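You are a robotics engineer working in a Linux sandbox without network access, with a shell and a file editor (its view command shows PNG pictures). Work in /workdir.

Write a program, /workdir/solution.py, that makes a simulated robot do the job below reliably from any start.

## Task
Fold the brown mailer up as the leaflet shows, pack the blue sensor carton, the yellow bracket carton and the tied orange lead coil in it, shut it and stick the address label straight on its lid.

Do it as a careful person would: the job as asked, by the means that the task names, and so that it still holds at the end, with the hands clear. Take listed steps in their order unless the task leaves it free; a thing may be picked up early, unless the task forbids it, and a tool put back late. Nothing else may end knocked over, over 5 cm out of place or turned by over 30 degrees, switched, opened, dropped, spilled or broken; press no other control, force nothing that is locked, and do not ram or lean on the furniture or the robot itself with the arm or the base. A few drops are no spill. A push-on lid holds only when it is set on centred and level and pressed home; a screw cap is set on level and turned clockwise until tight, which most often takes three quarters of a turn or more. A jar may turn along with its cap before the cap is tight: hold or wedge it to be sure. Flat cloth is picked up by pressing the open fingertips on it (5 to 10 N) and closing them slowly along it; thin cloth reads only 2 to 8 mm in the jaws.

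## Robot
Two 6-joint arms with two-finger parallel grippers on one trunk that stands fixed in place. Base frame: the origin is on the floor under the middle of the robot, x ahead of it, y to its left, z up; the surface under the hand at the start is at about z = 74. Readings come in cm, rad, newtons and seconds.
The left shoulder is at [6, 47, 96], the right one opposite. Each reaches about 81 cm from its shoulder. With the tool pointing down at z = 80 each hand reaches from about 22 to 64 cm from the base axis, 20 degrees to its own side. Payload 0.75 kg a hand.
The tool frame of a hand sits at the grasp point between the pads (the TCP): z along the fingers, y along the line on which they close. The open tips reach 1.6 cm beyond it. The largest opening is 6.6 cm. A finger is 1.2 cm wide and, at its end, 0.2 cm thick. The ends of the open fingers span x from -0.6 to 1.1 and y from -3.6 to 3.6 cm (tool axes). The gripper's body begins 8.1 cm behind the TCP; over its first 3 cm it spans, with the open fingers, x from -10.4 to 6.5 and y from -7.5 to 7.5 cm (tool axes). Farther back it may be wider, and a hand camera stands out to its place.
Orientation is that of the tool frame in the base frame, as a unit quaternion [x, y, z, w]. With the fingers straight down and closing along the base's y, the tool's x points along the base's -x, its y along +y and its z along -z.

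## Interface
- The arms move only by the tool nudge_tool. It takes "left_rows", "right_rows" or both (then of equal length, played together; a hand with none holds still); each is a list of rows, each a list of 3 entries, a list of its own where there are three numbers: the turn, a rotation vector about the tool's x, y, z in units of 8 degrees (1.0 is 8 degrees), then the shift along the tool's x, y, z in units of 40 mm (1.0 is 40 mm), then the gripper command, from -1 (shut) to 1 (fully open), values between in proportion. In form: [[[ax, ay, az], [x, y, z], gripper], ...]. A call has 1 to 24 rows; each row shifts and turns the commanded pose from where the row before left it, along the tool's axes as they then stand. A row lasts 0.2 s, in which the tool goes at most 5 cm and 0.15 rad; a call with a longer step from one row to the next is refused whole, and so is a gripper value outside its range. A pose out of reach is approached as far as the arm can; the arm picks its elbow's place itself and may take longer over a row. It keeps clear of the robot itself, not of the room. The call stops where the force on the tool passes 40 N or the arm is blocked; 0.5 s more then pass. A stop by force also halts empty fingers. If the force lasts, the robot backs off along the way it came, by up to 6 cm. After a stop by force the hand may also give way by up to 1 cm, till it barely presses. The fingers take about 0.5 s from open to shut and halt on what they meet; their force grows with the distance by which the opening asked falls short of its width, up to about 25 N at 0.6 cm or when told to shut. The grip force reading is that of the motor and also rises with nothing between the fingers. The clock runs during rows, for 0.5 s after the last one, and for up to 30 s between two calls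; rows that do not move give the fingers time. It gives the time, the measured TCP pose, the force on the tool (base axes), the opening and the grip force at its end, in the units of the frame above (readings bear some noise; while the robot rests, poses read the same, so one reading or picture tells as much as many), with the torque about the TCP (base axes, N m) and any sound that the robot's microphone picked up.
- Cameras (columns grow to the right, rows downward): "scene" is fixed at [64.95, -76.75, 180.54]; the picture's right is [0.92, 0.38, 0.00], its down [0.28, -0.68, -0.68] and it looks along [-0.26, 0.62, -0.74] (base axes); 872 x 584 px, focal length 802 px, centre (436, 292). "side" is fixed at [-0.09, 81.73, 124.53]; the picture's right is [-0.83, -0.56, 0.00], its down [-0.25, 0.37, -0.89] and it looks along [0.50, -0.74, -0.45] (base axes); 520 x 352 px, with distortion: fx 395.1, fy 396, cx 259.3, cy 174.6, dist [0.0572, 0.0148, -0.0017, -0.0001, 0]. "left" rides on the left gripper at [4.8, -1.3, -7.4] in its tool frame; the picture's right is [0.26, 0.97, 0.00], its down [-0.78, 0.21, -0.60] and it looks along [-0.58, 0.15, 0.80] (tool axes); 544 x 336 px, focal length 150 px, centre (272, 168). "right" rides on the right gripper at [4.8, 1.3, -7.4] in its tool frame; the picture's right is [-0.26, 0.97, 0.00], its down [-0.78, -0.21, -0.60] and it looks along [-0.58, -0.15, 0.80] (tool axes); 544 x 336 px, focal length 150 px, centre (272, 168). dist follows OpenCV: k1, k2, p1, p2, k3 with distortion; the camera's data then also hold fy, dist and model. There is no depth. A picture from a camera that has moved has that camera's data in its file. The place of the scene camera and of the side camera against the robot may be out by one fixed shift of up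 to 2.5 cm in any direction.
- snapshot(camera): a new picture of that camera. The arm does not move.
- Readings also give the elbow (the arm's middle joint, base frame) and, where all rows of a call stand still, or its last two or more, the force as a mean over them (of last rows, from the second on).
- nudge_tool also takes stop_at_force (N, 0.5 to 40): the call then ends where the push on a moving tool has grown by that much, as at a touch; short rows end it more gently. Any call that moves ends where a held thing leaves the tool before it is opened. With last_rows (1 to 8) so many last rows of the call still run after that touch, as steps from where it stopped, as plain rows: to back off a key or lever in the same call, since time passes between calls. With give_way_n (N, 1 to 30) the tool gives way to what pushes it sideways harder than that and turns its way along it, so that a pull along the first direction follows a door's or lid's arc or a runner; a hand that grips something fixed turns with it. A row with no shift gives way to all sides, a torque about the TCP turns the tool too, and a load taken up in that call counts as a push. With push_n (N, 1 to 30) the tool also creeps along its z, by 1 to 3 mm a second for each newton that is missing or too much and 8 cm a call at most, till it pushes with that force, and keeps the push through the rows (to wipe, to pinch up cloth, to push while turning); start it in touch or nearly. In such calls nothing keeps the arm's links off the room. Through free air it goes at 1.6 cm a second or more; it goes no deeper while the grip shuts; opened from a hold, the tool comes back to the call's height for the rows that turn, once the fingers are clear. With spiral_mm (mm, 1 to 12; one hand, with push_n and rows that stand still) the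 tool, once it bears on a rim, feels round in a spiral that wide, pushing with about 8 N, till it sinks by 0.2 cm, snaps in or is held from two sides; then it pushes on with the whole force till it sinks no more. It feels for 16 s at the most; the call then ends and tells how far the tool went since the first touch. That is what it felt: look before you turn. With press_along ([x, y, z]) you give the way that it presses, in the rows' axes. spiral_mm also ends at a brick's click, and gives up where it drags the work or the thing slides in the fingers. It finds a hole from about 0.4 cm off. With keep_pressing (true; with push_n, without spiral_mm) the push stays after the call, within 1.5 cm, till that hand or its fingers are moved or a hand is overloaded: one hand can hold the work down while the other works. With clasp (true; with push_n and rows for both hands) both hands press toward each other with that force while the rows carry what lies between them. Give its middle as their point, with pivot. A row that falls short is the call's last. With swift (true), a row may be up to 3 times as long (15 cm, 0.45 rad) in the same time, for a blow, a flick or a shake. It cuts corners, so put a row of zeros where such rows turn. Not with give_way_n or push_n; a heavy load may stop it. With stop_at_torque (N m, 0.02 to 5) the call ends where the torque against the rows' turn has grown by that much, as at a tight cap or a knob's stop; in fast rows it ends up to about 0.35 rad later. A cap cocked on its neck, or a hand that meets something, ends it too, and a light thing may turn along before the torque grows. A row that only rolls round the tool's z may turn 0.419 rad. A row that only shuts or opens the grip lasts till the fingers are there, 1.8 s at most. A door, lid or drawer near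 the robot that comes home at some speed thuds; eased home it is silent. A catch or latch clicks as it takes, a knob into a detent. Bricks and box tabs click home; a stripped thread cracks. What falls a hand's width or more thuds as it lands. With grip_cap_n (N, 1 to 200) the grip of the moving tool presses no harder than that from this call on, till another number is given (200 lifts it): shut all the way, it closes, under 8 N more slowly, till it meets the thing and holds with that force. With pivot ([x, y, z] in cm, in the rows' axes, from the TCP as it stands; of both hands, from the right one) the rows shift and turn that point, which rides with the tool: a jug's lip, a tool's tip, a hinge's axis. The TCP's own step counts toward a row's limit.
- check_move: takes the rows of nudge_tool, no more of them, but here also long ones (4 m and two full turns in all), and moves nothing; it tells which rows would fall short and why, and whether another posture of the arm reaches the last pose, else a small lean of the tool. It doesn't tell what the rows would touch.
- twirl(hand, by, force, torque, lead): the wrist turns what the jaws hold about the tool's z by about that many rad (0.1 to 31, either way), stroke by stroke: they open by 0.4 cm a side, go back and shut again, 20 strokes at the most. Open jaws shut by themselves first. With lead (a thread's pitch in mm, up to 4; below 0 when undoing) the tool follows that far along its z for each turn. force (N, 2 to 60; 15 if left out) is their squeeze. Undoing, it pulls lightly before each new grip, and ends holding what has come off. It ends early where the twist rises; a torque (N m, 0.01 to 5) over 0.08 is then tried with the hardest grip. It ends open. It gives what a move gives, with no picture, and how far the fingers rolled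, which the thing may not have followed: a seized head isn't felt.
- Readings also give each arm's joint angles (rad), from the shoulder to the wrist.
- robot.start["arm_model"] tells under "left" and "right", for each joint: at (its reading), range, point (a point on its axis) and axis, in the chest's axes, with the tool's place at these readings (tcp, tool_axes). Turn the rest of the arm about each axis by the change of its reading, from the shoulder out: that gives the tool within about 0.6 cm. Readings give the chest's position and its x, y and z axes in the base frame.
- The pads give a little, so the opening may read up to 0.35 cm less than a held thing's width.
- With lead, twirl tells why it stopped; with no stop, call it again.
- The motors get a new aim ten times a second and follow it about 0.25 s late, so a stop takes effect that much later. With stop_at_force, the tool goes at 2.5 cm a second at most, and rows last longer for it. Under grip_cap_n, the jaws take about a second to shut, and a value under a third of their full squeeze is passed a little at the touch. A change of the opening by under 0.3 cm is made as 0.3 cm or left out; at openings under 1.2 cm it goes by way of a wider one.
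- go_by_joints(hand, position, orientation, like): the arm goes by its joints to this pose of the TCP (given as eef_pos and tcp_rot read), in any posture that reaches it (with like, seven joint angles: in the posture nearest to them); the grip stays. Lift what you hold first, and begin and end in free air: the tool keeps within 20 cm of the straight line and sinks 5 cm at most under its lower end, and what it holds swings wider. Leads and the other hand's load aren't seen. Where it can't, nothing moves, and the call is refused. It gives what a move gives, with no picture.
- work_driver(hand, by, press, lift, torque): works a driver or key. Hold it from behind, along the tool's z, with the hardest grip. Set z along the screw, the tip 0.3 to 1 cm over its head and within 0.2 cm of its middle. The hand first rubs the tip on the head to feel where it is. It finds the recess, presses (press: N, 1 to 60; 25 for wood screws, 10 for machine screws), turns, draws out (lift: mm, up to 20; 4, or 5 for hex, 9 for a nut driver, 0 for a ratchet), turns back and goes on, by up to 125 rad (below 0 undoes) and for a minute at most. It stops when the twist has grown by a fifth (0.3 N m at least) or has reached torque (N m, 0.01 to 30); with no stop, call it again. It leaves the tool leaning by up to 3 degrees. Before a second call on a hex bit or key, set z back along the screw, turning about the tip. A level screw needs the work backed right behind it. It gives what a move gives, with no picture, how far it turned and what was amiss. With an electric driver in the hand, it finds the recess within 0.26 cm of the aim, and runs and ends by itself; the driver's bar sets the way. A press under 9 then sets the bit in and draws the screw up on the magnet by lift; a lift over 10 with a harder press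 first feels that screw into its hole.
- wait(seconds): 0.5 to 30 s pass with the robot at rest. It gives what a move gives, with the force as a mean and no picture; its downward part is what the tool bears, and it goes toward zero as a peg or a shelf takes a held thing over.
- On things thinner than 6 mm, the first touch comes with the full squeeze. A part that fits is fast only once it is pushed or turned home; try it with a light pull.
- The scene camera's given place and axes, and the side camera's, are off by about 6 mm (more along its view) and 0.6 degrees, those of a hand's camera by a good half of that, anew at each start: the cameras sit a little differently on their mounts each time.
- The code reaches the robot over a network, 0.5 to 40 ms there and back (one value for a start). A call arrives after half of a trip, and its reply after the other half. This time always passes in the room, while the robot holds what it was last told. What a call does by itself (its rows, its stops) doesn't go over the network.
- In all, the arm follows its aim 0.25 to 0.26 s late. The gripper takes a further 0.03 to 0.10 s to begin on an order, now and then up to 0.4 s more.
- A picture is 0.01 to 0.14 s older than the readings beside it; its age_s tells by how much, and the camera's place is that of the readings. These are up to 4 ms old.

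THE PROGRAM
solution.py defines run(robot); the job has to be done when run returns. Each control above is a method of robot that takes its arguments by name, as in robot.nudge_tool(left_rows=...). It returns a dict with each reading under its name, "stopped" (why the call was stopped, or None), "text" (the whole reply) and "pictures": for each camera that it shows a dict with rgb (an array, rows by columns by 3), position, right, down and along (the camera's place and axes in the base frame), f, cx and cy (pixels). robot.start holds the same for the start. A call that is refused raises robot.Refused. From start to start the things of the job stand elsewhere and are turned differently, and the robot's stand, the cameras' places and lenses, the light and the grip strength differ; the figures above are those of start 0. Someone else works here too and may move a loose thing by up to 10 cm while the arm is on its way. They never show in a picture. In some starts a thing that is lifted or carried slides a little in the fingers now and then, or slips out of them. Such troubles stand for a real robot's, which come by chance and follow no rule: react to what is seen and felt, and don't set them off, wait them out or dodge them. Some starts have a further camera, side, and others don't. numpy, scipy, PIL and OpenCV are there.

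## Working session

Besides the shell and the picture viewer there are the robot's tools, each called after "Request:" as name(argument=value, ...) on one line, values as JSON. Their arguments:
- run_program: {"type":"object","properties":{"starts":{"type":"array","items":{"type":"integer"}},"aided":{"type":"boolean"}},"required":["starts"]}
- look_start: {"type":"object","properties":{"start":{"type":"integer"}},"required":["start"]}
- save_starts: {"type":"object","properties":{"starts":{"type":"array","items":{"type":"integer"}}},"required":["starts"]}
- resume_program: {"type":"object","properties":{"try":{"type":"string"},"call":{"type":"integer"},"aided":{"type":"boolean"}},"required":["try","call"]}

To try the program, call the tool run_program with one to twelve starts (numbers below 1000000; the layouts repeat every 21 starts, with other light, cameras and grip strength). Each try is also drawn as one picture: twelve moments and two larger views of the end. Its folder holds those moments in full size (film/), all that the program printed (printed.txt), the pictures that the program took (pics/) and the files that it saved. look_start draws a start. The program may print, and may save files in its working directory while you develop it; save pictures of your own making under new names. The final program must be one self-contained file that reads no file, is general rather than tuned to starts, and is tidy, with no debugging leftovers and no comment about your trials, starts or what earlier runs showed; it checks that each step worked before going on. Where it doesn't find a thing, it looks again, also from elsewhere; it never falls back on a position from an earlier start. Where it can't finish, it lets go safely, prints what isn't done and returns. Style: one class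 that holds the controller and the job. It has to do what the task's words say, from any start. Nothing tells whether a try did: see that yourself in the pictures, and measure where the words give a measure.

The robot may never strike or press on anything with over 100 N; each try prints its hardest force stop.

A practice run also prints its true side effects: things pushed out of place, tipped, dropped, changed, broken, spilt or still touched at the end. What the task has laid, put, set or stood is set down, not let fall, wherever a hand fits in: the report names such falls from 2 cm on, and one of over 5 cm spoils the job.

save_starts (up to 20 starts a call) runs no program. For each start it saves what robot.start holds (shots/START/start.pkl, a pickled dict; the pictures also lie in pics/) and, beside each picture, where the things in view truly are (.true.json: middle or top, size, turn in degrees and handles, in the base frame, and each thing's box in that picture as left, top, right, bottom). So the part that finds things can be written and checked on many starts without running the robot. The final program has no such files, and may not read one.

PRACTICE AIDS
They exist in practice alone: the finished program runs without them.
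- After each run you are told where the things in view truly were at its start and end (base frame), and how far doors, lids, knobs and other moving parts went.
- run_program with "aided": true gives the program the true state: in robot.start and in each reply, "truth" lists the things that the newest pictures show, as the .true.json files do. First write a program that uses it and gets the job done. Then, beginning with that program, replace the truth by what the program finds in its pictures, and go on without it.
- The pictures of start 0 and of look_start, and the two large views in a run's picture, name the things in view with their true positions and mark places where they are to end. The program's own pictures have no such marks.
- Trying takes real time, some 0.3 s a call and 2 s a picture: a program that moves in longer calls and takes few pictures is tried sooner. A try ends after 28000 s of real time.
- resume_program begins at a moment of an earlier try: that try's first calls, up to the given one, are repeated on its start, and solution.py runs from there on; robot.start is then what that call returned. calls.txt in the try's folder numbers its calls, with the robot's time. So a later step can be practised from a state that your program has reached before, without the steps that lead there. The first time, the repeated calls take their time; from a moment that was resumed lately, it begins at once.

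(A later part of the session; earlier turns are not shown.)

Request:
run_program(starts=[7,15,19,3], aided=true)

```text
start 7: the program ran to its end; ended at 716 s after 407 calls; force stops 0; side effects: none; picture: runs/076_start7/film.png
truly, at the start (base frame, cm): brown mailer middle [37.7, -5.7, 74.1], turned -111.0 degrees; blue sensor carton middle [66.7, 36.6, 74.9], turned 103.0 degrees; brown mailer inside top [38.1, -5.8, 74.3], turned -111.0 degrees; yellow bracket carton middle [36.2, 25.1, 74.9], turned -84.0 degrees; tied orange lead coil middle [58.0, 23.5, 74.8], turned 89.0 degrees; address label middle [51.3, -37.9, 81.5], turned -57.0 degrees; brown mailer front wall middle [29.8, -2.6, 74.1], turned to 0.0 degrees (shut 90.0, open 0.0); brown mailer right outer wall middle [33.2, -17.1, 74.1], turned to -0.0 degrees (shut 90.0, open 0.0); brown mailer right front ear middle [25.7, -13.3, 74.1], turned to -0.0 degrees (shut 90.0, open 0.0); brown mailer right wall top middle [32.0, -20.1, 74.1], turned to 0.0 degrees (shut 90.0, open 0.0); brown mailer back wall middle [45.7, -8.8, 74.1], turned to -0.0 degrees (shut 90.0, open 0.0); brown mailer right back ear middle [41.3, -19.4, 74.1], turned to 0.0 degrees (shut 90.0, open 0.0); brown mailer right inner wall middle [30.9, -23.1, 74.1], turned to 0.0 degrees (shut 90.0, open 0.0); brown mailer left outer wall middle [42.2, 5.7, 74.1], turned to -0.0 degrees (shut 90.0, open 0.0); brown mailer left front ear middle [34.0, 8.1, 74.1], turned to -0.0 degrees (shut 90.0, open 0.0); brown mailer left back ear middle [49.7, 1.9, 74.1], turned to 0.0 degrees (shut 90.0, open 0.0)
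truly, at the end (base frame, cm): brown mailer middle [42.5, -1.2, 74.1], turned -92.0 degrees; blue sensor carton middle [43.5, 4.0, 75.2], turned 179.0 degrees; brown mailer inside top [42.9, -1.2, 74.3], turned -92.0 degrees; yellow bracket carton middle [44.0, -0.4, 75.2], turned -5.0 degrees; tied orange lead coil middle [42.1, -6.3, 75.1], turned 162.0 degrees; address label middle [51.3, -37.9, 81.5], turned -57.0 degrees; brown mailer right wall top middle [42.2, -10.2, 79.9], turned to 92.7 degrees (shut 90.0, open 0.0); brown mailer right lid wing middle [41.8, -9.4, 80.3], turned to 88.2 degrees (shut 90.0, open 0.0); brown mailer left wall top middle [42.8, 7.8, 80.0], turned to 80.7 degrees (shut 90.0, open 0.0); brown mailer left lid wing middle [42.3, 7.1, 80.3], turned to 88.2 degrees (shut 90.0, open 0.0); brown mailer right front ear middle [39.1, -10.1, 76.9], turned to 89.5 degrees (shut 90.0, open 0.0); brown mailer right outer wall middle [42.2, -10.5, 77.1], turned to 89.5 degrees (shut 90.0, open 0.0); brown mailer right inner wall middle [42.2, -9.8, 77.1], turned to 86.5 degrees (shut 90.0, open 0.0); brown mailer left outer wall middle [42.8, 8.2, 77.1], turned to 89.6 degrees (shut 90.0, open 0.0); brown mailer left inner wall middle [42.8, 7.5, 77.2], turned to 98.5 degrees (shut 90.0, open 0.0); brown mailer right back ear middle [45.3, -10.3, 76.9], turned to 89.5 degrees (shut 90.0, open 0.0)
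truly, parts that move: brown mailer front wall turns from 90 (shut) to 0 (open) degrees: 0 at the start, 0 to 91.1 on the way, 91.1 at the end; brown mailer right outer wall turns from 90 (shut) to 0 (open) degrees: -0 at the start, -5.3 to 90.4 on the way, 89.5 at the end; brown mailer right front ear turns from 90 (shut) to 0 (open) degrees: -0 at the start, -31.6 to 155.7 on the way, 89.5 at the end; brown mailer right wall top turns from 90 (shut) to 0 (open) degrees: 0 at the start, -0.3 to 99.4 on the way, 92.7 at the end; brown mailer back wall turns from 90 (shut) to 0 (open) degrees: -0 at the start, -0 to 160.8 on the way, 91.3 at the end; brown mailer right back ear turns from 90 (shut) to 0 (open) degrees: 0 at the start, -73.5 to 145.5 on the way, 89.5 at the end; brown mailer right inner wall turns from 90 (shut) to 0 (open) degrees: 0 at the start, 0 to 109.2 on the way, 86.5 at the end; brown mailer left outer wall turns from 90 (shut) to 0 (open) degrees: -0 at the start, -0 to 90.3 on the way, 89.6 at the end

start 15: the program ran to its end; ended at 701 s after 403 calls; force stops 0; side effects: none; picture: runs/076_start15/film.png
truly, at the start (base frame, cm): brown mailer middle [31.0, 4.3, 74.1], turned -69.0 degrees; blue sensor carton middle [32.7, 34.2, 74.9], turned -121.0 degrees; brown mailer inside top [31.4, 4.5, 74.3], turned -69.0 degrees; yellow bracket carton middle [51.8, 28.0, 74.9], turned 145.0 degrees; tied orange lead coil middle [43.7, 48.5, 74.8], turned 16.0 degrees; address label middle [33.6, -33.0, 81.5], turned -97.0 degrees; brown mailer left lid wing middle [43.1, 20.2, 74.1], turned to 0.0 degrees (shut 90.0, open 0.0); brown mailer left inner wall middle [24.2, 21.7, 74.1], turned to 0.0 degrees (shut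 90.0, open 0.0); brown mailer left back ear middle [34.7, 18.1, 74.1], turned to 0.0 degrees (shut 90.0, open 0.0); brown mailer right front ear middle [27.3, -9.4, 74.1], turned to -0.0 degrees (shut 90.0, open 0.0); brown mailer right outer wall middle [35.4, -7.1, 74.1], turned to -0.0 degrees (shut 90.0, open 0.0); brown mailer left wall top middle [25.4, 18.8, 74.1], turned to 0.0 degrees (shut 90.0, open 0.0); brown mailer front wall middle [23.0, 1.2, 74.1], turned to 0.0 degrees (shut 90.0, open 0.0); brown mailer right wall top middle [36.6, -10.1, 74.1], turned to 0.0 degrees (shut 90.0, open 0.0); brown mailer right inner wall middle [37.8, -13.0, 74.1], turned to 0.0 degrees (shut 90.0, open 0.0); brown mailer left outer wall middle [26.5, 15.8, 74.1], turned to -0.0 degrees (shut 90.0, open 0.0)
truly, at the end (base frame, cm): brown mailer middle [41.7, 0.7, 74.1], turned -89.0 degrees; blue sensor carton middle [42.1, 6.4, 75.2], turned 0.0 degrees; brown mailer inside top [42.1, 0.7, 74.3], turned -89.0 degrees; yellow bracket carton middle [43.6, 2.3, 75.2], turned 173.0 degrees; tied orange lead coil middle [41.5, -3.6, 75.1], turned -29.0 degrees; address label middle [33.6, -33.0, 81.5], turned -97.0 degrees; brown mailer right wall top middle [41.9, -8.4, 79.9], turned to 94.5 degrees (shut 90.0, open 0.0); brown mailer right lid wing middle [41.4, -7.6, 80.1], turned to 88.3 degrees (shut 90.0, open 0.0); brown mailer left wall top middle [41.6, 9.7, 80.0], turned to 80.8 degrees (shut 90.0, open 0.0); brown mailer left lid wing middle [41.2, 8.9, 80.1], turned to 88.3 degrees (shut 90.0, open 0.0); brown mailer right front ear middle [38.8, -8.4, 76.9], turned to 89.5 degrees (shut 90.0, open 0.0); brown mailer right outer wall middle [41.9, -8.7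, 77.1], turned to 89.6 degrees (shut 90.0, open 0.0); brown mailer right inner wall middle [41.9, -8.0, 77.0], turned to 84.7 degrees (shut 90.0, open 0.0); brown mailer left outer wall middle [41.6, 10.0, 77.1], turned to 89.6 degrees (shut 90.0, open 0.0); brown mailer left inner wall middle [41.6, 9.3, 77.2], turned to 98.4 degrees (shut 90.0, open 0.0); brown mailer right back ear middle [45.0, -8.3, 76.9], turned to 89.5 degrees (shut 90.0, open 0.0)
truly, parts that move: brown mailer left lid wing turns from 90 (shut) to 0 (open) degrees: 0 at the start, -0.2 to 92.4 on the way, 88.3 at the end; brown mailer left inner wall turns from 90 (shut) to 0 (open) degrees: 0 at the start, 0 to 110.4 on the way, 98.4 at the end; brown mailer left back ear turns from 90 (shut) to 0 (open) degrees: 0 at the start, -71.8 to 145.7 on the way, 89.5 at the end; brown mailer right front ear turns from 90 (shut) to 0 (open) degrees: -0 at the start, -30.4 to 149.9 on the way, 89.5 at the end; brown mailer right outer wall turns from 90 (shut) to 0 (open) degrees: -0 at the start, -5.3 to 90.4 on the way, 89.6 at the end; brown mailer left wall top turns from 90 (shut) to 0 (open) degrees: 0 at the start, -0.5 to 99.1 on the way, 80.8 at the end; brown mailer front wall turns from 90 (shut) to 0 (open) degrees: 0 at the start, 0 to 149 on the way, 91.1 at the end; brown mailer right wall top turns from 90 (shut) to 0 (open) degrees: 0 at the start, -0.3 to 99.5 on the way, 94.5 at the end

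start 19: the program ran to its end; ended at 878 s after 500 calls; force stops 1, the hardest at 40 N; side effects: none; picture: runs/076_start19/film.png
truly, at the start (base frame, cm): brown mailer middle [42.2, -5.2, 74.1], turned 49.0 degrees; blue sensor carton middle [68.8, 41.1, 74.9], turned 21.0 degrees; brown mailer inside top [41.9, -4.9, 74.3], turned 49.0 degrees; yellow bracket carton middle [67.5, 26.2, 74.9], turned -79.0 degrees; tied orange lead coil middle [46.2, 22.8, 74.8], turned -129.0 degrees; address label middle [42.8, -34.0, 81.5], turned -102.0 degrees; brown mailer left outer wall middle [34.2, -14.4, 74.1], turned to -0.0 degrees (shut 90.0, open 0.0); brown mailer left back ear middle [28.3, -8.3, 74.1], turned to 0.0 degrees (shut 90.0, open 0.0); brown mailer left wall top middle [32.1, -16.9, 74.1], turned to 0.0 degrees (shut 90.0, open 0.0); brown mailer left inner wall middle [30.0, -19.3, 74.1], turned to 0.0 degrees (shut 90.0, open 0.0); brown mailer back wall middle [35.8, 0.4, 74.1], turned to -0.0 degrees (shut 90.0, open 0.0); brown mailer left front ear middle [41.1, -19.4, 74.1], turned to -0.0 degrees (shut 90.0, open 0.0); brown mailer left lid wing middle [22.6, -1.8, 74.1], turned to 0.0 degrees (shut 90.0, open 0.0); brown mailer front wall middle [48.7, -10.8, 74.1], turned to 0.0 degrees (shut 90.0, open 0.0); brown mailer lid middle [29.4, 5.9, 74.1], turned to -0.0 degrees (shut 90.0, open 0.0); brown mailer right back ear middle [43.4, 9.0, 74.1], turned to 0.0 degrees (shut 90.0, open 0.0)
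truly, at the end (base frame, cm): brown mailer middle [41.9, 4.2, 74.1], turned -91.0 degrees; blue sensor carton middle [42.7, 9.7, 75.2], turned -1.0 degrees; brown mailer inside top [42.3, 4.2, 74.3], turned -91.0 degrees; yellow bracket carton middle [43.7, 5.2, 75.2], turned -6.0 degrees; tied orange lead coil middle [41.7, -0.7, 75.1], turned -9.0 degrees; address label middle [42.3, 2.0, 79.9], turned -92.0 degrees; brown mailer left wall top middle [42.0, 13.2, 80.0], turned to 80.9 degrees (shut 90.0, open 0.0); brown mailer left front ear middle [38.8, 13.2, 76.9], turned to 89.5 degrees (shut 90.0, open 0.0); brown mailer right wall top middle [41.7, -4.8, 79.9], turned to 93.2 degrees (shut 90.0, open 0.0); brown mailer left outer wall middle [42.0, 13.5, 77.1], turned to 89.6 degrees (shut 90.0, open 0.0); brown mailer left lid wing middle [42.1, 12.4, 77.6], turned to 88.9 degrees (shut 90.0, open 0.0); brown mailer left inner wall middle [42.0, 12.8, 77.2], turned to 98.3 degrees (shut 90.0, open 0.0); brown mailer right front ear middle [38.5, -4.8, 76.9], turned to 89.5 degrees (shut 90.0, open 0.0); brown mailer right outer wall middle [41.7, -5.2, 77.1], turned to 89.5 degrees (shut 90.0, open 0.0); label feeder middle [47.0, -34.9, 77.7], turned -102.0 degrees; brown mailer left back ear middle [45.1, 13.1, 76.9], turned to 89.5 degrees (shut 90.0, open 0.0)
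truly, parts that move: brown mailer left outer wall turns from 90 (shut) to 0 (open) degrees: -0 at the start, -0 to 90.4 on the way, 89.6 at the end; brown mailer left back ear turns from 90 (shut) to 0 (open) degrees: 0 at the start, -72.7 to 148.2 on the way, 89.5 at the end; brown mailer left wall top turns from 90 (shut) to 0 (open) degrees: 0 at the start, -0.5 to 99.2 on the way, 80.9 at the end; brown mailer left inner wall turns from 90 (shut) to 0 (open) degrees: 0 at the start, 0 to 111.1 on the way, 98.3 at the end; brown mailer back wall turns from 90 (shut) to 0 (open) degrees: -0 at the start, -0 to 161.2 on the way, 90.9 at the end; brown mailer left front ear turns from 90 (shut) to 0 (open) degrees: -0 at the start, -45.9 to 151.9 on the way, 89.5 at the end; brown mailer left lid wing turns from 90 (shut) to 0 (open) degrees: 0 at the start, 0 to 92.7 on the way, 88.9 at the end; brown mailer front wall turns from 90 (shut) to 0 (open) degrees: 0 at the start, 0 to 150.6 on the way, 89.4 at the end

start 3: the program ran to its end; ended at 748 s after 447 calls; force stops 1, the hardest at 40 N; side effects: none; picture: runs/076_start3/film.png
truly, at the start (base frame, cm): brown mailer middle [41.2, -1.1, 74.1], turned 37.0 degrees; blue sensor carton middle [43.8, 39.7, 74.9], turned -19.0 degrees; brown mailer inside top [40.9, -0.8, 74.3], turned 37.0 degrees; yellow bracket carton middle [26.4, 31.4, 74.9], turned -159.0 degrees; tied orange lead coil middle [45.8, 26.0, 74.8], turned -19.0 degrees; address label middle [34.9, -35.6, 81.5], turned -73.0 degrees; brown mailer right lid wing middle [39.3, 18.8, 74.1], turned to 0.0 degrees (shut 90.0, open 0.0); brown mailer left back ear middle [26.9, -1.2, 74.1], turned to 0.0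 degrees (shut 90.0, open 0.0); brown mailer left outer wall middle [31.3, -8.4, 74.1], turned to -0.0 degrees (shut 90.0, open 0.0); brown mailer left wall top middle [28.7, -10.3, 74.1], turned to 0.0 degrees (shut 90.0, open 0.0); brown mailer left inner wall middle [26.2, -12.2, 74.1], turned to 0.0 degrees (shut 90.0, open 0.0); brown mailer tuck flap middle [26.3, 19.0, 74.1], turned to -0.0 degrees (shut 90.0, open 0.0); brown mailer right back ear middle [45.4, 12.5, 74.1], turned to 0.0 degrees (shut 90.0, open 0.0); brown mailer lid middle [31.1, 12.5, 74.1], turned to -0.0 degrees (shut 90.0, open 0.0); brown mailer left lid wing middle [22.7, 6.5, 74.1], turned to 0.0 degrees (shut 90.0, open 0.0); brown mailer back wall middle [36.0, 5.8, 74.1], turned to -0.0 degrees (shut 90.0, open 0.0)
truly, at the end (base frame, cm): brown mailer middle [36.2, 3.0, 74.1], turned -84.0 degrees; blue sensor carton middle [36.3, 8.2, 75.2], turned -175.0 degrees; brown mailer inside top [36.6, 3.0, 74.3], turned -84.0 degrees; yellow bracket carton middle [37.7, 4.1, 75.2], turned -3.0 degrees; tied orange lead coil middle [35.7, -2.1, 75.1], turned 88.0 degrees; address label middle [34.9, -35.6, 81.5], turned -73.0 degrees; brown mailer left lid wing middle [34.9, 11.1, 80.8], turned to 88.1 degrees (shut 90.0, open 0.0); brown mailer left wall top middle [35.3, 11.9, 80.0], turned to 80.5 degrees (shut 90.0, open 0.0); brown mailer left back ear middle [38.3, 12.2, 76.9], turned to 89.5 degrees (shut 90.0, open 0.0); brown mailer right lid wing middle [36.6, -5.3, 80.8], turned to 88.0 degrees (shut 90.0, open 0.0); brown mailer right wall top middle [37.1, -6.0, 79.9], turned to 94.1 degrees (shut 90.0, open 0.0); brown mailer left outer wall middle [35.2, 12.3, 77.1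], turned to 89.6 degrees (shut 90.0, open 0.0); brown mailer left inner wall middle [35.3, 11.5, 77.2], turned to 98.7 degrees (shut 90.0, open 0.0); brown mailer lid middle [36.9, 3.0, 82.6], turned to 60.1 degrees (shut 90.0, open 0.0); brown mailer left front ear middle [32.1, 11.6, 76.9], turned to 89.5 degrees (shut 90.0, open 0.0); brown mailer right outer wall middle [37.1, -6.4, 77.1], turned to 89.4 degrees (shut 90.0, open 0.0)
truly, parts that move: brown mailer right lid wing turns from 90 (shut) to 0 (open) degrees: 0 at the start, 0 to 97.7 on the way, 88 at the end; brown mailer left back ear turns from 90 (shut) to 0 (open) degrees: 0 at the start, -72.7 to 144.7 on the way, 89.5 at the end; brown mailer left outer wall turns from 90 (shut) to 0 (open) degrees: -0 at the start, -0.1 to 90.4 on the way, 89.6 at the end; brown mailer left wall top turns from 90 (shut) to 0 (open) degrees: 0 at the start, -0.5 to 99.8 on the way, 80.5 at the end; brown mailer left inner wall turns from 90 (shut) to 0 (open) degrees: 0 at the start, 0 to 111.1 on the way, 98.7 at the end; brown mailer tuck flap turns from 90 (shut) to 0 (open) degrees: -0 at the start, -0.9 to 117.1 on the way, 51.6 at the end; brown mailer right back ear turns from 90 (shut) to 0 (open) degrees: 0 at the start, -75.7 to 0.4 on the way, -70.8 at the end; brown mailer lid turns from 90 (shut) to 0 (open) degrees: -0 at the start, -0.4 to 85.6 on the way, 60.1 at the end
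```

```bash
cd /workdir; ./S 076
```

```text
== 076_start15 ## 10 shut the lid | end t=701 calls 403  BAD=0 stops=1
EXC 1629:experiment 1519:shut raise RuntimeError('the lid is not shut') RuntimeError: the lid is not shut
== 076_start19 ## 11 stick the label on | DONE end t=878 calls 500  BAD=1 stops=3
== 076_start3 ## 10 shut the lid | end t=748 calls 447  BAD=1 stops=1
EXC 1629:experiment 1519:shut raise RuntimeError('the lid is not shut') RuntimeError: the lid is not shut
== 076_start7 ## 10 shut the lid | end t=715 calls 407  BAD=0 stops=0
EXC 1629:experiment 1519:shut raise RuntimeError('the lid is not shut') RuntimeError: the lid is not shut
```

```bash
cd /workdir; for s in 19 7; do ./L 150 076_start$s "## 10" ; done
```

```text
/workdir/runs/076_start19
## 10 shut the lid
 look pic86 l ok 325 0.50 [ 40. 2.8 -89.7] err [-0.1 0. 0.3] front=90 back=90 fearL=90 bearL=90(90) outerL=90(90) ridgeL=80(81) innerL=99(99) fearR=90
 look pic87 r ok 352 0.50 [ 40.1 2.7 -89.5] err [-0. -0.1 0.5] front=90 back=89 fearL=90 bearL=90(90) outerL=90(90) ridgeL=80(81) innerL=99(99) fearR=
 402 t=696 tuck l tip [-1.2 5.9 19.3] err [-0.2 0.2 -0.6] F [ 5. 5. -1.] gap 0.17 32.8
 404 t=704 cranked l tip [-0.9 2.9 17. ] err [ 0.1 0.2 -0.3] F [-1. -0. 8.] gap 0.17 32.9
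 #405 pic88 TRUE [40.9, 2.6] -90.0 lid=5 tuck=79
== ck creased 408 t=710
 410 t=716 wings l tip [-11.5 5.9 13.7] err [-0.3 0.2 -0.1] F [ 2. 4. -0.] gap 0.17 33.0
 410 t=716 wings r tip [11.4 5.7 11.4] err [ 0.1 0.1 -0.2] F [ 0. 1. -1.] gap 0.17 32.5
 #411 pic89 TRUE [40.3, 3.0] -90.0 tuck=44
 412 t=720 square l tip [-8.1 2.7 13.7] err [-0.1 -0. -0.1] F [-3. -3. -1.] gap 0.19 33.2
 412 t=720 square r tip [ 7.6 2.5 11.5] err [-0.5 -0.2 -0.2] F [ 4. -3. -1.] gap 0.19 32.4
 #413 pic90 TRUE [40.6, 3.2] -91.0 tilt 1 tuck=35 wingL=93 wingR=91
 414 t=724 lowered l tip [-8. -1.8 8.4] err [ 0.1 0.6 -0. ] F [-0. -0. 3.] gap 0.19 32.9
 414 t=724 lowered r tip [ 7.8 -0.1 7. ] err [-0.2 0.6 -0.1] F [ 1. -2. 1.] gap 0.19 33.1
 #417 pic93 TRUE [41.4, 2.8] -90.0 tilt 2 wingL=91 wingR=92
 look pic94 r ok 279 0.50 [ 41.2 3. -89.2] err [-0.2 0. -0.2] front=89(90) back=90 lid=50(48) tuck=35(35) fearL=90(90) bearL=90(90) outerL=90(90) ridg
 #421 pic95 TRUE [41.5, 3.0] -89.0 tilt 2 lid=48 tuck=35 wingL=92 wingR=88
== ck lowered 421 t=732
 422 t=735 at wing r tip [7.9 1.5 7.3] err [ 0.4 0.5 -0.3] F [ 5. -4. 1.] gap 6.59 0.3
 #425 pic98 TRUE [41.6, 3.3] -88.0 tilt 2 lid=48 wingL=92 wingR=88
 428 t=739 pinned r tip [7.5 1.5 5.8] err [-0.1 0. -0.2] F [ 3. -5. 19.] gap 5.04 0.0
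 #431 pic101 TRUE [41.6, 3.5] -88.0 wingL=92 wingR=92
 look pic102 l ok 308 0.50 [ 41.4 3.3 -87.7] err [-0.2 -0.2 0.3] front=89(90) back=90(91) lid=50(49) tuck=34(35) fearL=90 bearL=90 outerL=90 ridgeL=80
== ck wings 434 t=745
 436 t=752 wedge l tip [-1.3 -5. 10.5] err [-0.2 0.1 0.3] F [ 1. -1. 3.] gap 5.66 1.4
 #437 pic103 TRUE [41.7, 3.5] -88.0 lid=50 tuck=85 wingL=88 wingR=92
 438 t=754 wedge l tip [-1.1 -3.5 9.4] err [-0. -0.2 -0. ] F [ 0. -3. 5.] gap 3.93 0.5
 #439 pic104 TRUE [42.1, 3.5] -89.0 lid=52 tuck=110 wingL=88 wingR=90
 440 t=755 60.96370842910724 l tip [-1. -3.6 7.9] err [0.1 0.2 0.2] F [-0. -2. 5.] gap 3.93 2.6
 #441 pic105 TRUE [42.2, 3.5] -89.0 lid=57 tuck=114 wingL=88 wingR=90
 442 t=757 72.0 l tip [-1. -3.9 6. ] err [0. 0.1 0.2] F [1. 0. 4.] gap 3.93 3.2
 #443 pic106 TRUE [42.2, 3.5] -89.0 lid=68 tuck=114 wingL=88 wingR=90
== ck entered 443 t=757
 #447 pic109 opened TRUE [42.2, 3.5] -89.0 lid=68 tuck=101 wingR=90
 look pic110 l ok 425 0.50 [ 41.9 2.7 -90.5] err [-0.3 0. 0.5] front=89 back=90 lid=70 tuck=99 fearL=89(90) bearL=89(90) outerL=90(90) ridgeL=80(81) i
 #454 pic113 TRUE [42.2, 2.7] -91.0 wingL=88 wingR=88
 456 t=774 pressed l tip [-0.1 -3.4 5.9] err [-0.1 -0. -0.3] F [3. 2. 8.] gap 0.0 24.6
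 look pic114 l ok 381 0.50 [ 42. 3. -90.7] err [-0. -0. 0.3] front=89 back=90 lid=85 tuck=89 fearL=89(90) bearL=89(90) outerL=90(90) ridgeL=80(81) inn
 #462 pic117 TRUE [42.0, 3.0] -91.0 wingL=89 wingR=89
== ck s11 462 t=778
## 11 stick the label on
 label [ 42.74 -33.95 82. ] -11.9 0.02
 464 label found [[[42.8, -34.0, 81.5], -102.0, 0, [81.5, 81.6]]] F [-3. 3. 0.] gap 6.57 err [0.1 0.3 0.2]
 label [ 42.65 -33.78 81.87] -11.9 0.03
 469 label pinched [[[42.8, -34.0, 81.5], -102.0, 0, [81.5, 81.6]]] F [0. 2. 2.] gap 0.0 err [-0.2 0.2 0.3]
== ck label 470 t=803
 look pic120 l BAD 238 0.50 [ 41.9 2.9 -91.1] err [-0.1 -0.1 -0.1] front=89(89) back=90 lid=86(91) tuck=89(88) fearL=89 bearL=89 outerL=90 ridgeL=80(8
 label [43.16 -0.26 83.37] -0.3 0.04
 474 label hover [[[43.3, 0.1, 83.5], -92.0, 31, [81.5, 85.5]]] F [ 0. -1. 1.] gap 0.0 err [ 0.2 0.1 -0.4]
arm [-0.8 -6.59 3.2 ] 7.321354314027286 [ 0. -0.17 -0.36]
 475 label touch [[[43.3, 0.1, 83.5], -92.0, 31, [81.5, 85.5]]] F [ 4. -0. 2.] gap 0.0 err [ 0. 0.1 -0. ]
 476 label laid [[[43.3, 0.1, 83.5], -92.0, 31, [81.5, 85.5]]] F [ 5. -1. 2.] gap 0.0 err [ 0.1 0.2 -0.3]
 480 label pressed [[[43.3, 0.1, 83.5], -92.0, 31, [81.5, 85.5]]] F [3. 1. 1.] gap 0.0 err [ 0. 0.3 -0.3]
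== ck pressed 480 t=828
 481 label opened [[[43.3, 0.1, 83.5], -92.0, 31, [81.5, 85.5]]] F [ 0. -1. -2.] gap 2.51 err [-0. 0.1 -0.3]
 look pic121 l ok 212 0.25 [ 41.9 3.4 -90.7] err [-0. -0.8 0.3] front=89 back=90(91) lid=85(92) tuck=89 fearL=89(90) bearL=89(90) outerL=90(90) ridgeL
 label [42.42 1.36 80.07] -2.4 0.03
 498 label end [[[42.3, 2.0, 79.9], -92.0, 2, [79.7, 80.1]]] F [-1. 1. -1.] gap 6.59 err [-0.1 -0.1 0.3]
== ck s12 498 t=874
DONE
end t=878 calls 500
/workdir/runs/076_start7
## 10 shut the lid
 look pic79 l ok 365 0.75 [ 40.1 2.4 -89.3] err [ 0.3 0.3 -0.3] front=89 back=89 fearL=90 bearL=90(90) outerL=90(90) ridgeL=80(81) innerL=99(99) fearR
 look pic80 r ok 357 0.50 [ 40.1 2.4 -89.5] err [ 0.3 0.3 -0.5] front=89 back=89 fearL=90 bearL=90(90) outerL=90(90) ridgeL=80(81) innerL=99(99) fearR
 350 t=634 tuck l tip [-1. 5.7 19.5] err [-0. 0.1 -0.5] F [-3. -3. 0.] gap 0.17 32.6
 352 t=642 cranked l tip [-0.5 2.6 17.1] err [ 0.4 -0.1 -0.1] F [-1. -1. 8.] gap 0.17 33.0
 #353 pic81 TRUE [39.9, 2.1] -89.0 tilt 1 lid=3 tuck=83
== ck creased 356 t=648
 358 t=655 wings l tip [-11.2 5.7 13.7] err [-0. 0. -0.2] F [-4. -4. -0.] gap 0.17 33.6
 358 t=655 wings r tip [11.2 5.8 11.7] err [-0. 0.2 0.1] F [-3. 5. -1.] gap 0.17 33.5
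 #359 pic82 TRUE [39.9, 2.3] -89.0 tuck=46
 360 t=658 square l tip [-7.8 2.6 13.8] err [ 0.3 -0. -0.1] F [-3. -3. -1.] gap 0.2 33.6
 360 t=658 square r tip [ 7.6 2.5 11.8] err [-0.5 -0.1 0.1] F [ 3. -3. 1.] gap 0.2 33.9
 #361 pic83 TRUE [40.0, 2.1] -88.0 tuck=34 wingL=90 wingR=94
 362 t=663 lowered l tip [-7.4 -1.8 8.8] err [0.6 0.6 0.3] F [1. 0. 3.] gap 0.2 32.9
 362 t=663 lowered r tip [ 7.6 -0.3 7.3] err [-0.4 0.4 0.2] F [-0. -2. 3.] gap 0.2 33.2
 #365 pic86 TRUE [41.0, 2.0] -89.0 tilt 2 wingL=91 wingR=93
 look pic87 r ok 299 0.50 [ 40.9 2.6 -90. ] err [ 0. 0.5 -0. ] front=89(90) back=89 lid=50(48) tuck=31(34) fearL=90(90) bearL=90(90) outerL=90(90) rid
 #369 pic88 TRUE [40.9, 2.1] -90.0 tilt 1 lid=48 tuck=34 wingL=93 wingR=88
== ck lowered 369 t=670
 370 t=673 at wing r tip [7.9 1.4 7.4] err [ 0.4 0.4 -0.2] F [ 4. -3. 2.] gap 6.6 0.1
 #373 pic91 TRUE [41.0, 2.5] -90.0 tilt 1 lid=48 wingL=94 wingR=88
 375 t=676 pinned r tip [7.5 1.7 6. ] err [-0.2 0.1 -0.2] F [-1. -1. 14.] gap 5.07 0.2
 #378 pic94 TRUE [41.0, 2.7] -89.0 wingL=94 wingR=92
 look pic95 l ok 302 0.50 [ 41.3 2.8 -89.3] err [ 0.3 0.2 -0.3] front=89 back=90(91) lid=49(47) tuck=35(36) fearL=90 bearL=89 outerL=90 ridgeL=80 inne
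== ck wings 381 t=682
 383 t=689 wedge l tip [-1.1 -5. 10.6] err [-0. -0.1 0.2] F [ 3. -0. 2.] gap 5.64 0.9
 #384 pic96 TRUE [41.0, 2.6] -89.0 lid=49 tuck=85 wingL=88 wingR=92
 385 t=691 wedge l tip [-0.9 -3.6 9.9] err [ 0.1 -0.3 0.3] F [ 4. -0. 2.] gap 3.94 0.7
 #386 pic97 TRUE [41.3, 2.6] -91.0 lid=49 tuck=110 wingL=88 wingR=91
 387 t=692 60.28628828454069 l tip [-0.7 -3.6 8.5] err [0.3 0.2 0.7] F [3. 0. 2.] gap 3.94 2.7
 #388 pic98 TRUE [41.3, 2.6] -91.0 lid=53 tuck=118 wingL=88 wingR=91
 389 t=694 72.0 l tip [-0.7 -4. 6.1] err [0.3 0. 0.3] F [-0. -1. 4.] gap 3.94 2.3
 #390 pic99 TRUE [41.4, 2.6] -91.0 lid=67 tuck=119 wingL=88 wingR=91
== ck entered 390 t=694
 #394 pic102 opened TRUE [41.3, 2.6] -90.0 lid=47 tuck=64 wingR=91
 look pic103 l ok 318 0.50 [ 41.5 2.4 -91.3] err [ 0.3 0.1 -0.3] front=89 back=90 lid=49(46) tuck=99(64) fearL=89(90) bearL=89(90) outerL=90(90) ridge
 #399 pic104 TRUE [41.2, 2.3] -91.0 lid=46 tuck=64 wingL=88 wingR=88
 401 t=711 pressed l tip [ 0.1 -3.4 6.7] err [ 0.1 -0. 0.5] F [ 3. 3. 10.] gap 0.0 24.5
 look pic105 l ok 327 0.50 [ 42.5 -0.5 -92.9] err [ 0. 0.7 -0.9] front=89 back=90 lid=67 tuck=89 fearL=89 bearL=89 outerL=90(90) ridgeL=80(81) innerL=
 #407 pic108 TRUE [42.5, -1.2] -92.0 wingL=88 wingR=88
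EXC 1629:experiment 1519:shut raise RuntimeError('the lid is not shut') RuntimeError: the lid is not shut
end t=715 calls 407
```

```bash
cd /workdir; for s in 15 3; do ./L 150 076_start$s "## 10" ; done; grep -n '!!!' runs/076*/log.txt | cut -c1-200
```

```text
/workdir/runs/076_start15
## 10 shut the lid
 look pic78 l ok 324 0.50 [ 39.9 3.2 -89.3] err [ 0.3 -0.4 -0.3] front=89 back=89 fearL=90 bearL=90(90) outerL=90(90) ridgeL=80(80) innerL=99 fearR=90
 look pic79 r ok 345 0.50 [ 39.9 3.1 -89.4] err [ 0.3 -0.5 -0.4] front=90 back=89 fearL=90 bearL=90(90) outerL=90(90) ridgeL=80(80) innerL=99 fearR=90
 343 t=617 tuck l tip [-0.9 5.9 19.3] err [ 0.1 0.1 -0.6] F [ 5. 5. -1.] gap 0.19 30.2
 345 t=625 cranked l tip [-0.5 2.5 17.2] err [ 0.5 -0.3 -0.1] F [ 1. -1. 9.] gap 0.19 30.0
 #346 pic80 TRUE [39.7, 3.8] -89.0 lid=4 tuck=81
== ck creased 349 t=631
 351 t=638 wings l tip [-11.2 5.7 13.6] err [-0. -0. -0.2] F [ 2. 4. -0.] gap 0.19 30.1
 351 t=638 wings r tip [11.2 5.7 11.3] err [ 0. 0. -0.4] F [1. 2. 1.] gap 0.19 29.9
 #352 pic81 TRUE [39.6, 4.2] -88.0 tuck=45
 353 t=641 square l tip [-7.8 2.5 13.9] err [ 0.2 -0.3 -0. ] F [-2. -2. 3.] gap 0.19 29.7
 353 t=641 square r tip [ 7.7 2.6 11.6] err [-0.3 -0.1 -0.1] F [ 3. -4. 1.] gap 0.19 30.6
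 #354 pic82 TRUE [39.3, 3.0] -83.0 lid=-3 tuck=33 wingL=85 wingR=98
 355 t=646 lowered l tip [-7.4 -2.2 9.2] err [0.6 0.2 0.7] F [ 2. -3. 9.] gap 0.22 29.5
 355 t=646 lowered r tip [ 7.6 -0.6 7. ] err [-0.5 0.1 -0.1] F [-1. -1. 2.] gap 0.19 29.8
 #358 pic85 TRUE [40.2, 3.4] -86.0 tilt 1 wingL=88 wingR=94
 look pic86 r ok 285 0.75 [ 39.8 3.4 -89.4] err [ 0. 0. -0.4] front=89(90) back=89 lid=52(49) tuck=45(31) fearL=90(90) bearL=90(90) outerL=90(90) ridg
 #362 pic87 TRUE [39.8, 3.4] -89.0 tilt 2 lid=49 tuck=31 wingL=90 wingR=88
== ck lowered 362 t=653
 363 t=656 at wing r tip [8.1 1.6 7.3] err [ 0.5 0.6 -0.3] F [ 4. -2. 1.] gap 6.6 0.2
 #366 pic90 TRUE [40.0, 3.5] -88.0 tilt 2 wingL=90 wingR=91
 369 t=661 pinned r tip [7.4 1.6 5.8] err [-0.1 0.1 -0.2] F [ 0. -4. 18.] gap 4.97 0.0
 #372 pic93 TRUE [40.2, 4.3] -88.0 wingL=92 wingR=94
 look pic94 l ok 294 0.50 [ 40.5 3.8 -89.5] err [ 0.3 -0.5 -1.5] front=89(90) back=89(91) lid=51(49) tuck=32(35) fearL=90 bearL=90 outerL=90 ridgeL=80
== ck wings 375 t=668
 377 t=674 wedge l tip [-1.2 -5.7 10.1] err [-0.1 -0.5 -0. ] F [ 2. -1. 2.] gap 5.69 1.0
 #378 pic95 TRUE [40.2, 4.3] -88.0 lid=51 tuck=84 wingL=88 wingR=93
 379 t=676 wedge l tip [-1. -4. 9.1] err [ 0. -0.5 -0.2] F [-1. -3. 4.] gap 3.89 0.7
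 #380 pic96 TRUE [40.3, 4.3] -89.0 lid=53 tuck=113 wingL=88 wingR=93
 381 t=678 61.436666222420115 l tip [-0.9 -4.3 7.6] err [ 0.1 -0.4 0. ] F [ 0. -3. 4.] gap 3.91 0.7
 #382 pic97 TRUE [40.3, 4.3] -89.0 lid=61 tuck=114 wingL=88 wingR=93
 383 t=679 72.0 l tip [-0.9 -4.5 5.7] err [ 0.2 -0.4 -0.1] F [-0. -2. 4.] gap 3.94 2.0
 #384 pic98 TRUE [40.3, 4.3] -89.0 lid=72 tuck=114 wingL=88 wingR=95
== ck entered 384 t=679
 #388 pic101 opened TRUE [40.2, 4.3] -88.0 lid=49 tuck=64 wingR=93
 look pic102 l ok 304 0.50 [ 40.2 3.4 -90.7] err [ 0.1 -0.4 -1.7] front=89 back=90 lid=51 tuck=102 fearL=90(90) bearL=89(90) outerL=90(90) ridgeL=80(8
 #395 pic105 TRUE [40.1, 3.8] -89.0 wingL=88 wingR=88
 397 t=696 pressed l tip [ 0.3 -3.3 6.8] err [0.3 0. 0.6] F [ 1. 1. 11.] gap 0.0 23.5
 look pic106 l ok 293 0.50 [ 41.7 0.5 -91.3] err [-0. -0.2 -2.3] front=89 back=90 lid=69 tuck=89 fearL=89 bearL=89 outerL=90(90) ridgeL=80(81) innerL=
 #403 pic109 TRUE [41.7, 0.7] -89.0 wingL=88 wingR=88
EXC 1629:experiment 1519:shut raise RuntimeError('the lid is not shut') RuntimeError: the lid is not shut
end t=701 calls 403
/workdir/runs/076_start3
## 10 shut the lid
 look pic87 l ok 338 0.50 [ 40. 2.4 -89.4] err [ 0.4 -0.2 -0.4] front=89 back=89 fearL=90 bearL=90(90) outerL=89(90) ridgeL=80(80) innerL=99(99) fearR
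 look pic88 r ok 309 0.50 [ 40. 2.4 -89.3] err [ 0.4 -0.2 -0.3] front=89 back=89 fearL=90 bearL=90(90) outerL=89(90) ridgeL=80(80) innerL=99(99) fearR
 388 t=666 tuck l tip [-1.1 5.7 19.6] err [-0.1 -0.1 -0.3] F [-5. -5. -0.] gap 0.18 32.9
 390 t=675 cranked l tip [-0.8 2.8 17.2] err [ 0.1 -0.1 -0.1] F [-1. -0. 6.] gap 0.18 32.7
 #391 pic89 TRUE [39.8, 2.5] -89.0 lid=4 tuck=81
== ck creased 394 t=680
 396 t=687 wings l tip [-11.3 5.8 13.7] err [-0.1 0. -0.1] F [-1. 1. 4.] gap 0.18 32.4
 396 t=687 wings r tip [11.3 5.9 11.4] err [ 0.1 0.1 -0.2] F [ 1. -1. 0.] gap 0.18 33.1
 #397 pic90 TRUE [39.6, 2.7] -89.0 tuck=45
 398 t=691 square l tip [-8. 2.8 13.9] err [0.1 0. 0. ] F [-4. -4. 0.] gap 0.18 33.3
 398 t=691 square r tip [ 7.9 2.8 11.5] err [-0.1 0. -0.2] F [ 6. -3. -1.] gap 0.18 33.1
 #399 pic91 TRUE [39.8, 2.9] -89.0 tilt 1 tuck=34 wingL=94 wingR=92
 400 t=696 lowered l tip [-7.8 -2. 8.6] err [0.2 0.4 0.2] F [-1. -0. 3.] gap 0.18 32.7
 400 t=696 lowered r tip [ 8.1 -0.1 7.1] err [0.1 0.6 0. ] F [2. 0. 3.] gap 0.19 32.6
 #403 pic94 TRUE [40.2, 2.7] -90.0 tilt 1 wingL=94 wingR=92
 look pic95 r ok 305 0.50 [ 40.4 2.7 -90.8] err [ 0.2 0. -0.8] front=89(90) back=89 lid=51(48) tuck=36(35) fearL=90(90) bearL=90(90) outerL=89(90) rid
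 #407 pic96 TRUE [40.2, 2.7] -90.0 tilt 2 lid=48 tuck=35 wingL=95 wingR=88
== ck lowered 407 t=703
 408 t=706 at wing r tip [8. 1.4 7.4] err [ 0.4 0.4 -0.2] F [ 5. -3. 2.] gap 6.59 0.0
 #411 pic99 TRUE [40.5, 3.0] -89.0 tilt 1 lid=48 wingL=95 wingR=92
 413 t=709 pinned r tip [7.6 1.8 6. ] err [-0. 0.3 -0.2] F [-2. 0. 15.] gap 4.99 0.0
 #416 pic102 TRUE [40.4, 3.3] -89.0 tilt 1 wingL=96 wingR=95
 look pic103 l ok 273 0.50 [ 40.8 2.7 -89.6] err [ 0.4 -0.6 -0.6] front=89(90) back=89(91) lid=53(49) tuck=33(36) fearL=90 bearL=90 outerL=89 ridgeL=8
== ck wings 419 t=715
 421 t=722 wedge l tip [-1. -5.5 9.8] err [ 0.1 -0.4 -0.1] F [3. 1. 2.] gap 5.58 1.5
 #422 pic104 TRUE [40.4, 3.2] -89.0 lid=51 tuck=88 wingL=88 wingR=94
 423 t=724 wedge l tip [-0.8 -4. 9.1] err [ 0.2 -0.5 -0.1] F [-2. -4. 5.] gap 3.92 1.2
 #424 pic105 TRUE [40.4, 3.2] -90.0 lid=52 tuck=114 wingL=88 wingR=94
 425 t=725 61.75408137910972 l tip [-0.7 -4.2 7.6] err [ 0.3 -0.3 0.1] F [-1. -3. 4.] gap 3.94 1.2
 #426 pic106 TRUE [40.4, 3.2] -90.0 lid=60 tuck=116 wingL=88 wingR=96
 427 t=727 72.0 l tip [-0.7 -4.3 5.9] err [ 0.3 -0.3 0.1] F [-1. -3. 4.] gap 3.94 1.9
 #428 pic107 TRUE [40.5, 3.2] -90.0 lid=70 tuck=117 wingL=88 wingR=98
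== ck entered 428 t=727
 #432 pic110 opened TRUE [40.3, 3.2] -89.0 lid=49 tuck=65 wingR=94
 look pic111 l ok 280 0.50 [ 40.3 2.1 -90.7] err [ 0.3 -0.3 -0.7] front=89 back=89 lid=51(47) tuck=99 fearL=90(90) bearL=89(90) outerL=89(90) ridgeL=8
 #439 pic114 TRUE [40.0, 2.4] -90.0 lid=47 wingL=88 wingR=88
 441 t=743 pressed l tip [ 0.3 -3.2 6.9] err [0.3 0.2 0.7] F [ 0. -1. 14.] gap 0.0 25.3
 look pic115 l ok 235 0.75 [ 36.9 2.7 -85.1] err [ 0.7 -0.3 -1.1] front=89 back=89 lid=63(60) tuck=89 fearL=89(90) bearL=89(90) outerL=89(90) ridgeL=8
 #447 pic118 TRUE [36.2, 3.0] -84.0 lid=60 wingL=88 wingR=88
EXC 1629:experiment 1519:shut raise RuntimeError('the lid is not shut') RuntimeError: the lid is not shut
end t=748 calls 447
runs/076_start15/log.txt:145:!!! stopped in row 5 (left hand): the held thing left the tool; the commanded pose is now the measured one []
runs/076_start19/log.txt:32:!!! stopped in row 5 (left hand): the held thing left the tool; the commanded pose is now the measured one []
runs/076_start19/log.txt:112:!!! stopped in row 2 (left hand): the force on the tool passed its limit at 40 N (the readings are from after the stop); the commanded pose is now the measured one []
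runs/076_start19/log.txt:197:!!! stopped in row 3 (left hand): the held thing left the tool; the commanded pose is now the measured one []
runs/076_start3/log.txt:54:!!! stopped in row 22 (left hand): the force on the tool passed its limit at 40 N (the readings are from after the stop); the commanded pose is now the measured one [('right
```

```bash
cd /workdir; ./L 170 076_start3 "## 3" | head -52; ls runs/076_start7/pics | tail -32 | tr '\n' ' '; python3 sheet.py 076_start7 scene 3 1.4 330,200,600,420 -10 -1
```

```text
/workdir/runs/076_start3
## 3 raise the back wall
 look pic35 l ok 188 0.25 [ 31.9 9.2 -90.8] err [ 0.2 -0. -0.8] 
 144 t=203 seated l tip [-13.8 8.2 0.2] err [0.2 0. 0. ] F [-13. -1. 11.] gap 3.58 2.7
 148 t=214 pinch l tip [-9. 7.5 2.7] err [ 0.5 -0.4 -0.1] F [ 6. 7. -1.] gap 0.18 33.3
 #149 pic36 pinched TRUE [31.6, 8.9] -90.0 bearL=77
 #165 pic37 dwelt TRUE [40.1, 6.6] -90.0 back=162 bearL=-73 bearR=-76
 look pic39 l ok 207 0.25 [ 40.6 6.4 -89.8] err [ 0.2 -0.1 -0.8] back=87 bearL=-24(-20) bearR=-20(-43)
 look pic39 r ok 201 0.25 [ 40.7 6.3 -89.5] err [ 0.3 -0.2 -0.5] back=88 bearL=-24(-20) bearR=-21(-43)
 #180 pic40 TRUE [40.4, 6.5] -89.0 bearL=-20 bearR=-43
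== ck s4 180 t=288
## 4 raise the front wall
 look pic41 l ok 195 0.25 [ 40.6 6.5 -89.4] err [ 0. -0.2 -0.4] back=88(87) bearL=-24 bearR=-22(-43)
 195 t=309 seated l tip [-14. -7.9 0.2] err [ 0.3 -0.1 0. ] F [-12. -1. 11.] gap 3.55 3.4
 200 t=321 pinch l tip [-8.8 -8. 2.9] err [ 0.5 -0.1 0.1] F [ 9. 4. -6.] gap 0.19 32.8
 #201 pic42 pinched TRUE [40.4, 6.7] -88.0 tilt 1 back=87 fearL=85 bearR=-43
 #212 pic43 dwelt TRUE [41.1, 6.6] -89.0 tilt 1 front=151 fearL=-43 bearL=-20 fearR=-38 outerR=-4 innerR=2
 look pic45 l ok 328 0.50 [ 40.8 6.5 -89.7] err [ 0.1 -0.1 -0.7] front=91 back=88 bearL=-24(-20) fearR=-19(-20) bearR=-22
 look pic45 r ok 303 0.50 [ 40.9 6.4 -89.5] err [ 0.2 -0.2 -0.5] front=90 back=88 bearL=-24(-20) fearR=-20(-20) bearR=-22
 #220 pic46 TRUE [40.7, 6.6] -89.0 fearL=2 bearL=-20 fearR=-20
== ck s5 220 t=373
## 5 fold the left ears in
 228 t=395 ear l tip [-5.7 3.1 1.5] err [-0.3 -0.2 -0.6] F [-2. -3. 1.] gap 0.0 26.2
 #229 pic47 ear TRUE [40.7, 6.7] -89.0 back=90 fearL=2 bearL=145 fearR=-20
 #231 pic48 after TRUE [40.7, 6.7] -89.0 bearL=83 fearR=-20 bearR=-43
 235 t=410 ear l tip [-5.8 -3. 1.5] err [-0.4 0.2 -0.5] F [-1. 2. 2.] gap 0.0 25.8
 #236 pic49 ear TRUE [40.7, 6.7] -89.0 front=83 fearL=153 bearL=83 fearR=-20 bearR=-43
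 #238 pic50 after TRUE [40.7, 6.7] -89.0 fearL=88 bearL=83 fearR=-20 bearR=-43
 look pic52 l ok 282 0.50 [ 40.9 6.4 -89.7] err [ 0.2 -0.3 -0.7] front=83 back=90 fearL=87(88) bearL=84(83) fearR=-20(-20) bearR=-22
 look pic52 r ok 201 0.25 [ 41. 6.4 -89.5] err [ 0.3 -0.3 -0.5] front=82 back=90 fearL=85(88) bearL=79(83) fearR=-20(-20) bearR=-22
== ck s6 242 t=418
## 6 fold the right ears in
 250 t=439 ear r tip [5.5 3.1 1.9] err [ 0. -0.1 -0.1] F [ 2. -3. 2.] gap 0.0 25.8
 #251 pic53 ear TRUE [40.8, 6.6] -89.0 back=92 bearL=83 fearR=-20 bearR=-43
 #253 pic54 after TRUE [40.8, 6.6] -89.0 fearL=88 bearL=83 bearR=-43
 257 t=455 ear r tip [ 5.7 -3.2 2.5] err [0.2 0.3 0.1] F [ 2. -1. 3.] gap 0.0 25.9
 #258 pic55 ear TRUE [40.8, 6.6] -89.0 front=79 fearL=88 bearL=83 fearR=155 bearR=-43
 #260 pic56 after TRUE [40.8, 6.6] -89.0 fearL=88 bearL=83 fearR=90
 look pic58 l ok 226 0.50 [ 41. 6.4 -89.5] err [ 0.2 -0.3 -0.5] front=78 back=93 fearL=88(88) bearL=80(83) fearR=77(90) bearR=83
 look pic58 r ok 219 0.50 [ 41.2 6.5 -89.2] err [ 0.4 -0.2 -0.2] front=78 back=93 fearL=84(88) bearL=78(83) fearR=78(90) bearR=83
== ck s7 264 t=462
## 7 lock the left wall
 267 t=470 front pinch r tip [ 5.1 -6.3 3.2] err [ 0.1 -0.1 -0.1] F [ 0. 0. 10.] gap 0.18 33.2
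 look pic59 l ok 212 0.50 [ 43.1 4.1 -89.5] err [ 0.7 -0.2 -0.5] front=88(90) back=93(91) fearL=85 bearL=79 fearR=77(90) bearR=82
 #275 pic60 under TRUE [42.2, 4.1] -89.0 tilt 9 front=84 back=91 fearL=88 bearL=83 fearR=90 outerR=3
 #279 pic61 rolled TRUE [42.7, 3.8] -90.0 front=89 back=89 fearL=90 bearL=90 outerL=90 ridgeL=99 innerL=60 fearR=90
 280 t=490 squeezed l tip [-8.3 0.3 1.7] err [ 0.3 -0.4 -0.2] F [-3. -3. 3.] gap 0.9 14.4
 #281 pic62 TRUE [42.7, 3.9] -90.0 front=89 back=89 fearL=90 bearL=90 outerL=90 ridgeL=69 innerL=111 fearR=90
 SOUND 282 ['click, click']
 282 t=493 drawn l tip [-8.9 0.2 1.3] err [-0.2 -0.1 0.4] F [14. -8. 10.] gap 1.7 7.3
 #283 pic63 TRUE [42.5, 4.1] -89.0 front=89 back=89 fearL=90 bearL=90 outerL=90 ridgeL=80 innerL=100 fearR=90
 look pic65 l ok 315 0.50 [ 42.9 4.2 -89.5] err [ 0.4 -0. -0.5] front=89 back=89 fearL=90(90) bearL=90(90) outerL=90(90) ridgeL=80(80) innerL=99(99) fearR=75(90) bearR=82
418_left.json 418_left.png 419_right.json 419_right.png 422_left.json 422_left.png 425_scene.json 425_scene.png 427_scene.json 427_scene.png 429_scene.json 429_scene.png 431_scene.json 431_scene.png 433_scene.json 433_scene.png 434_left.json 434_left.png 435_right.json 435_right.png 439_left.json 439_left.png 440_scene.json 440_scene.png 445_left.json 445_left.png 446_scene.json 446_scene.png 447_left.json 447_left.png 448_right.json 448_right.png /workdir/runs/076_start7 9
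```

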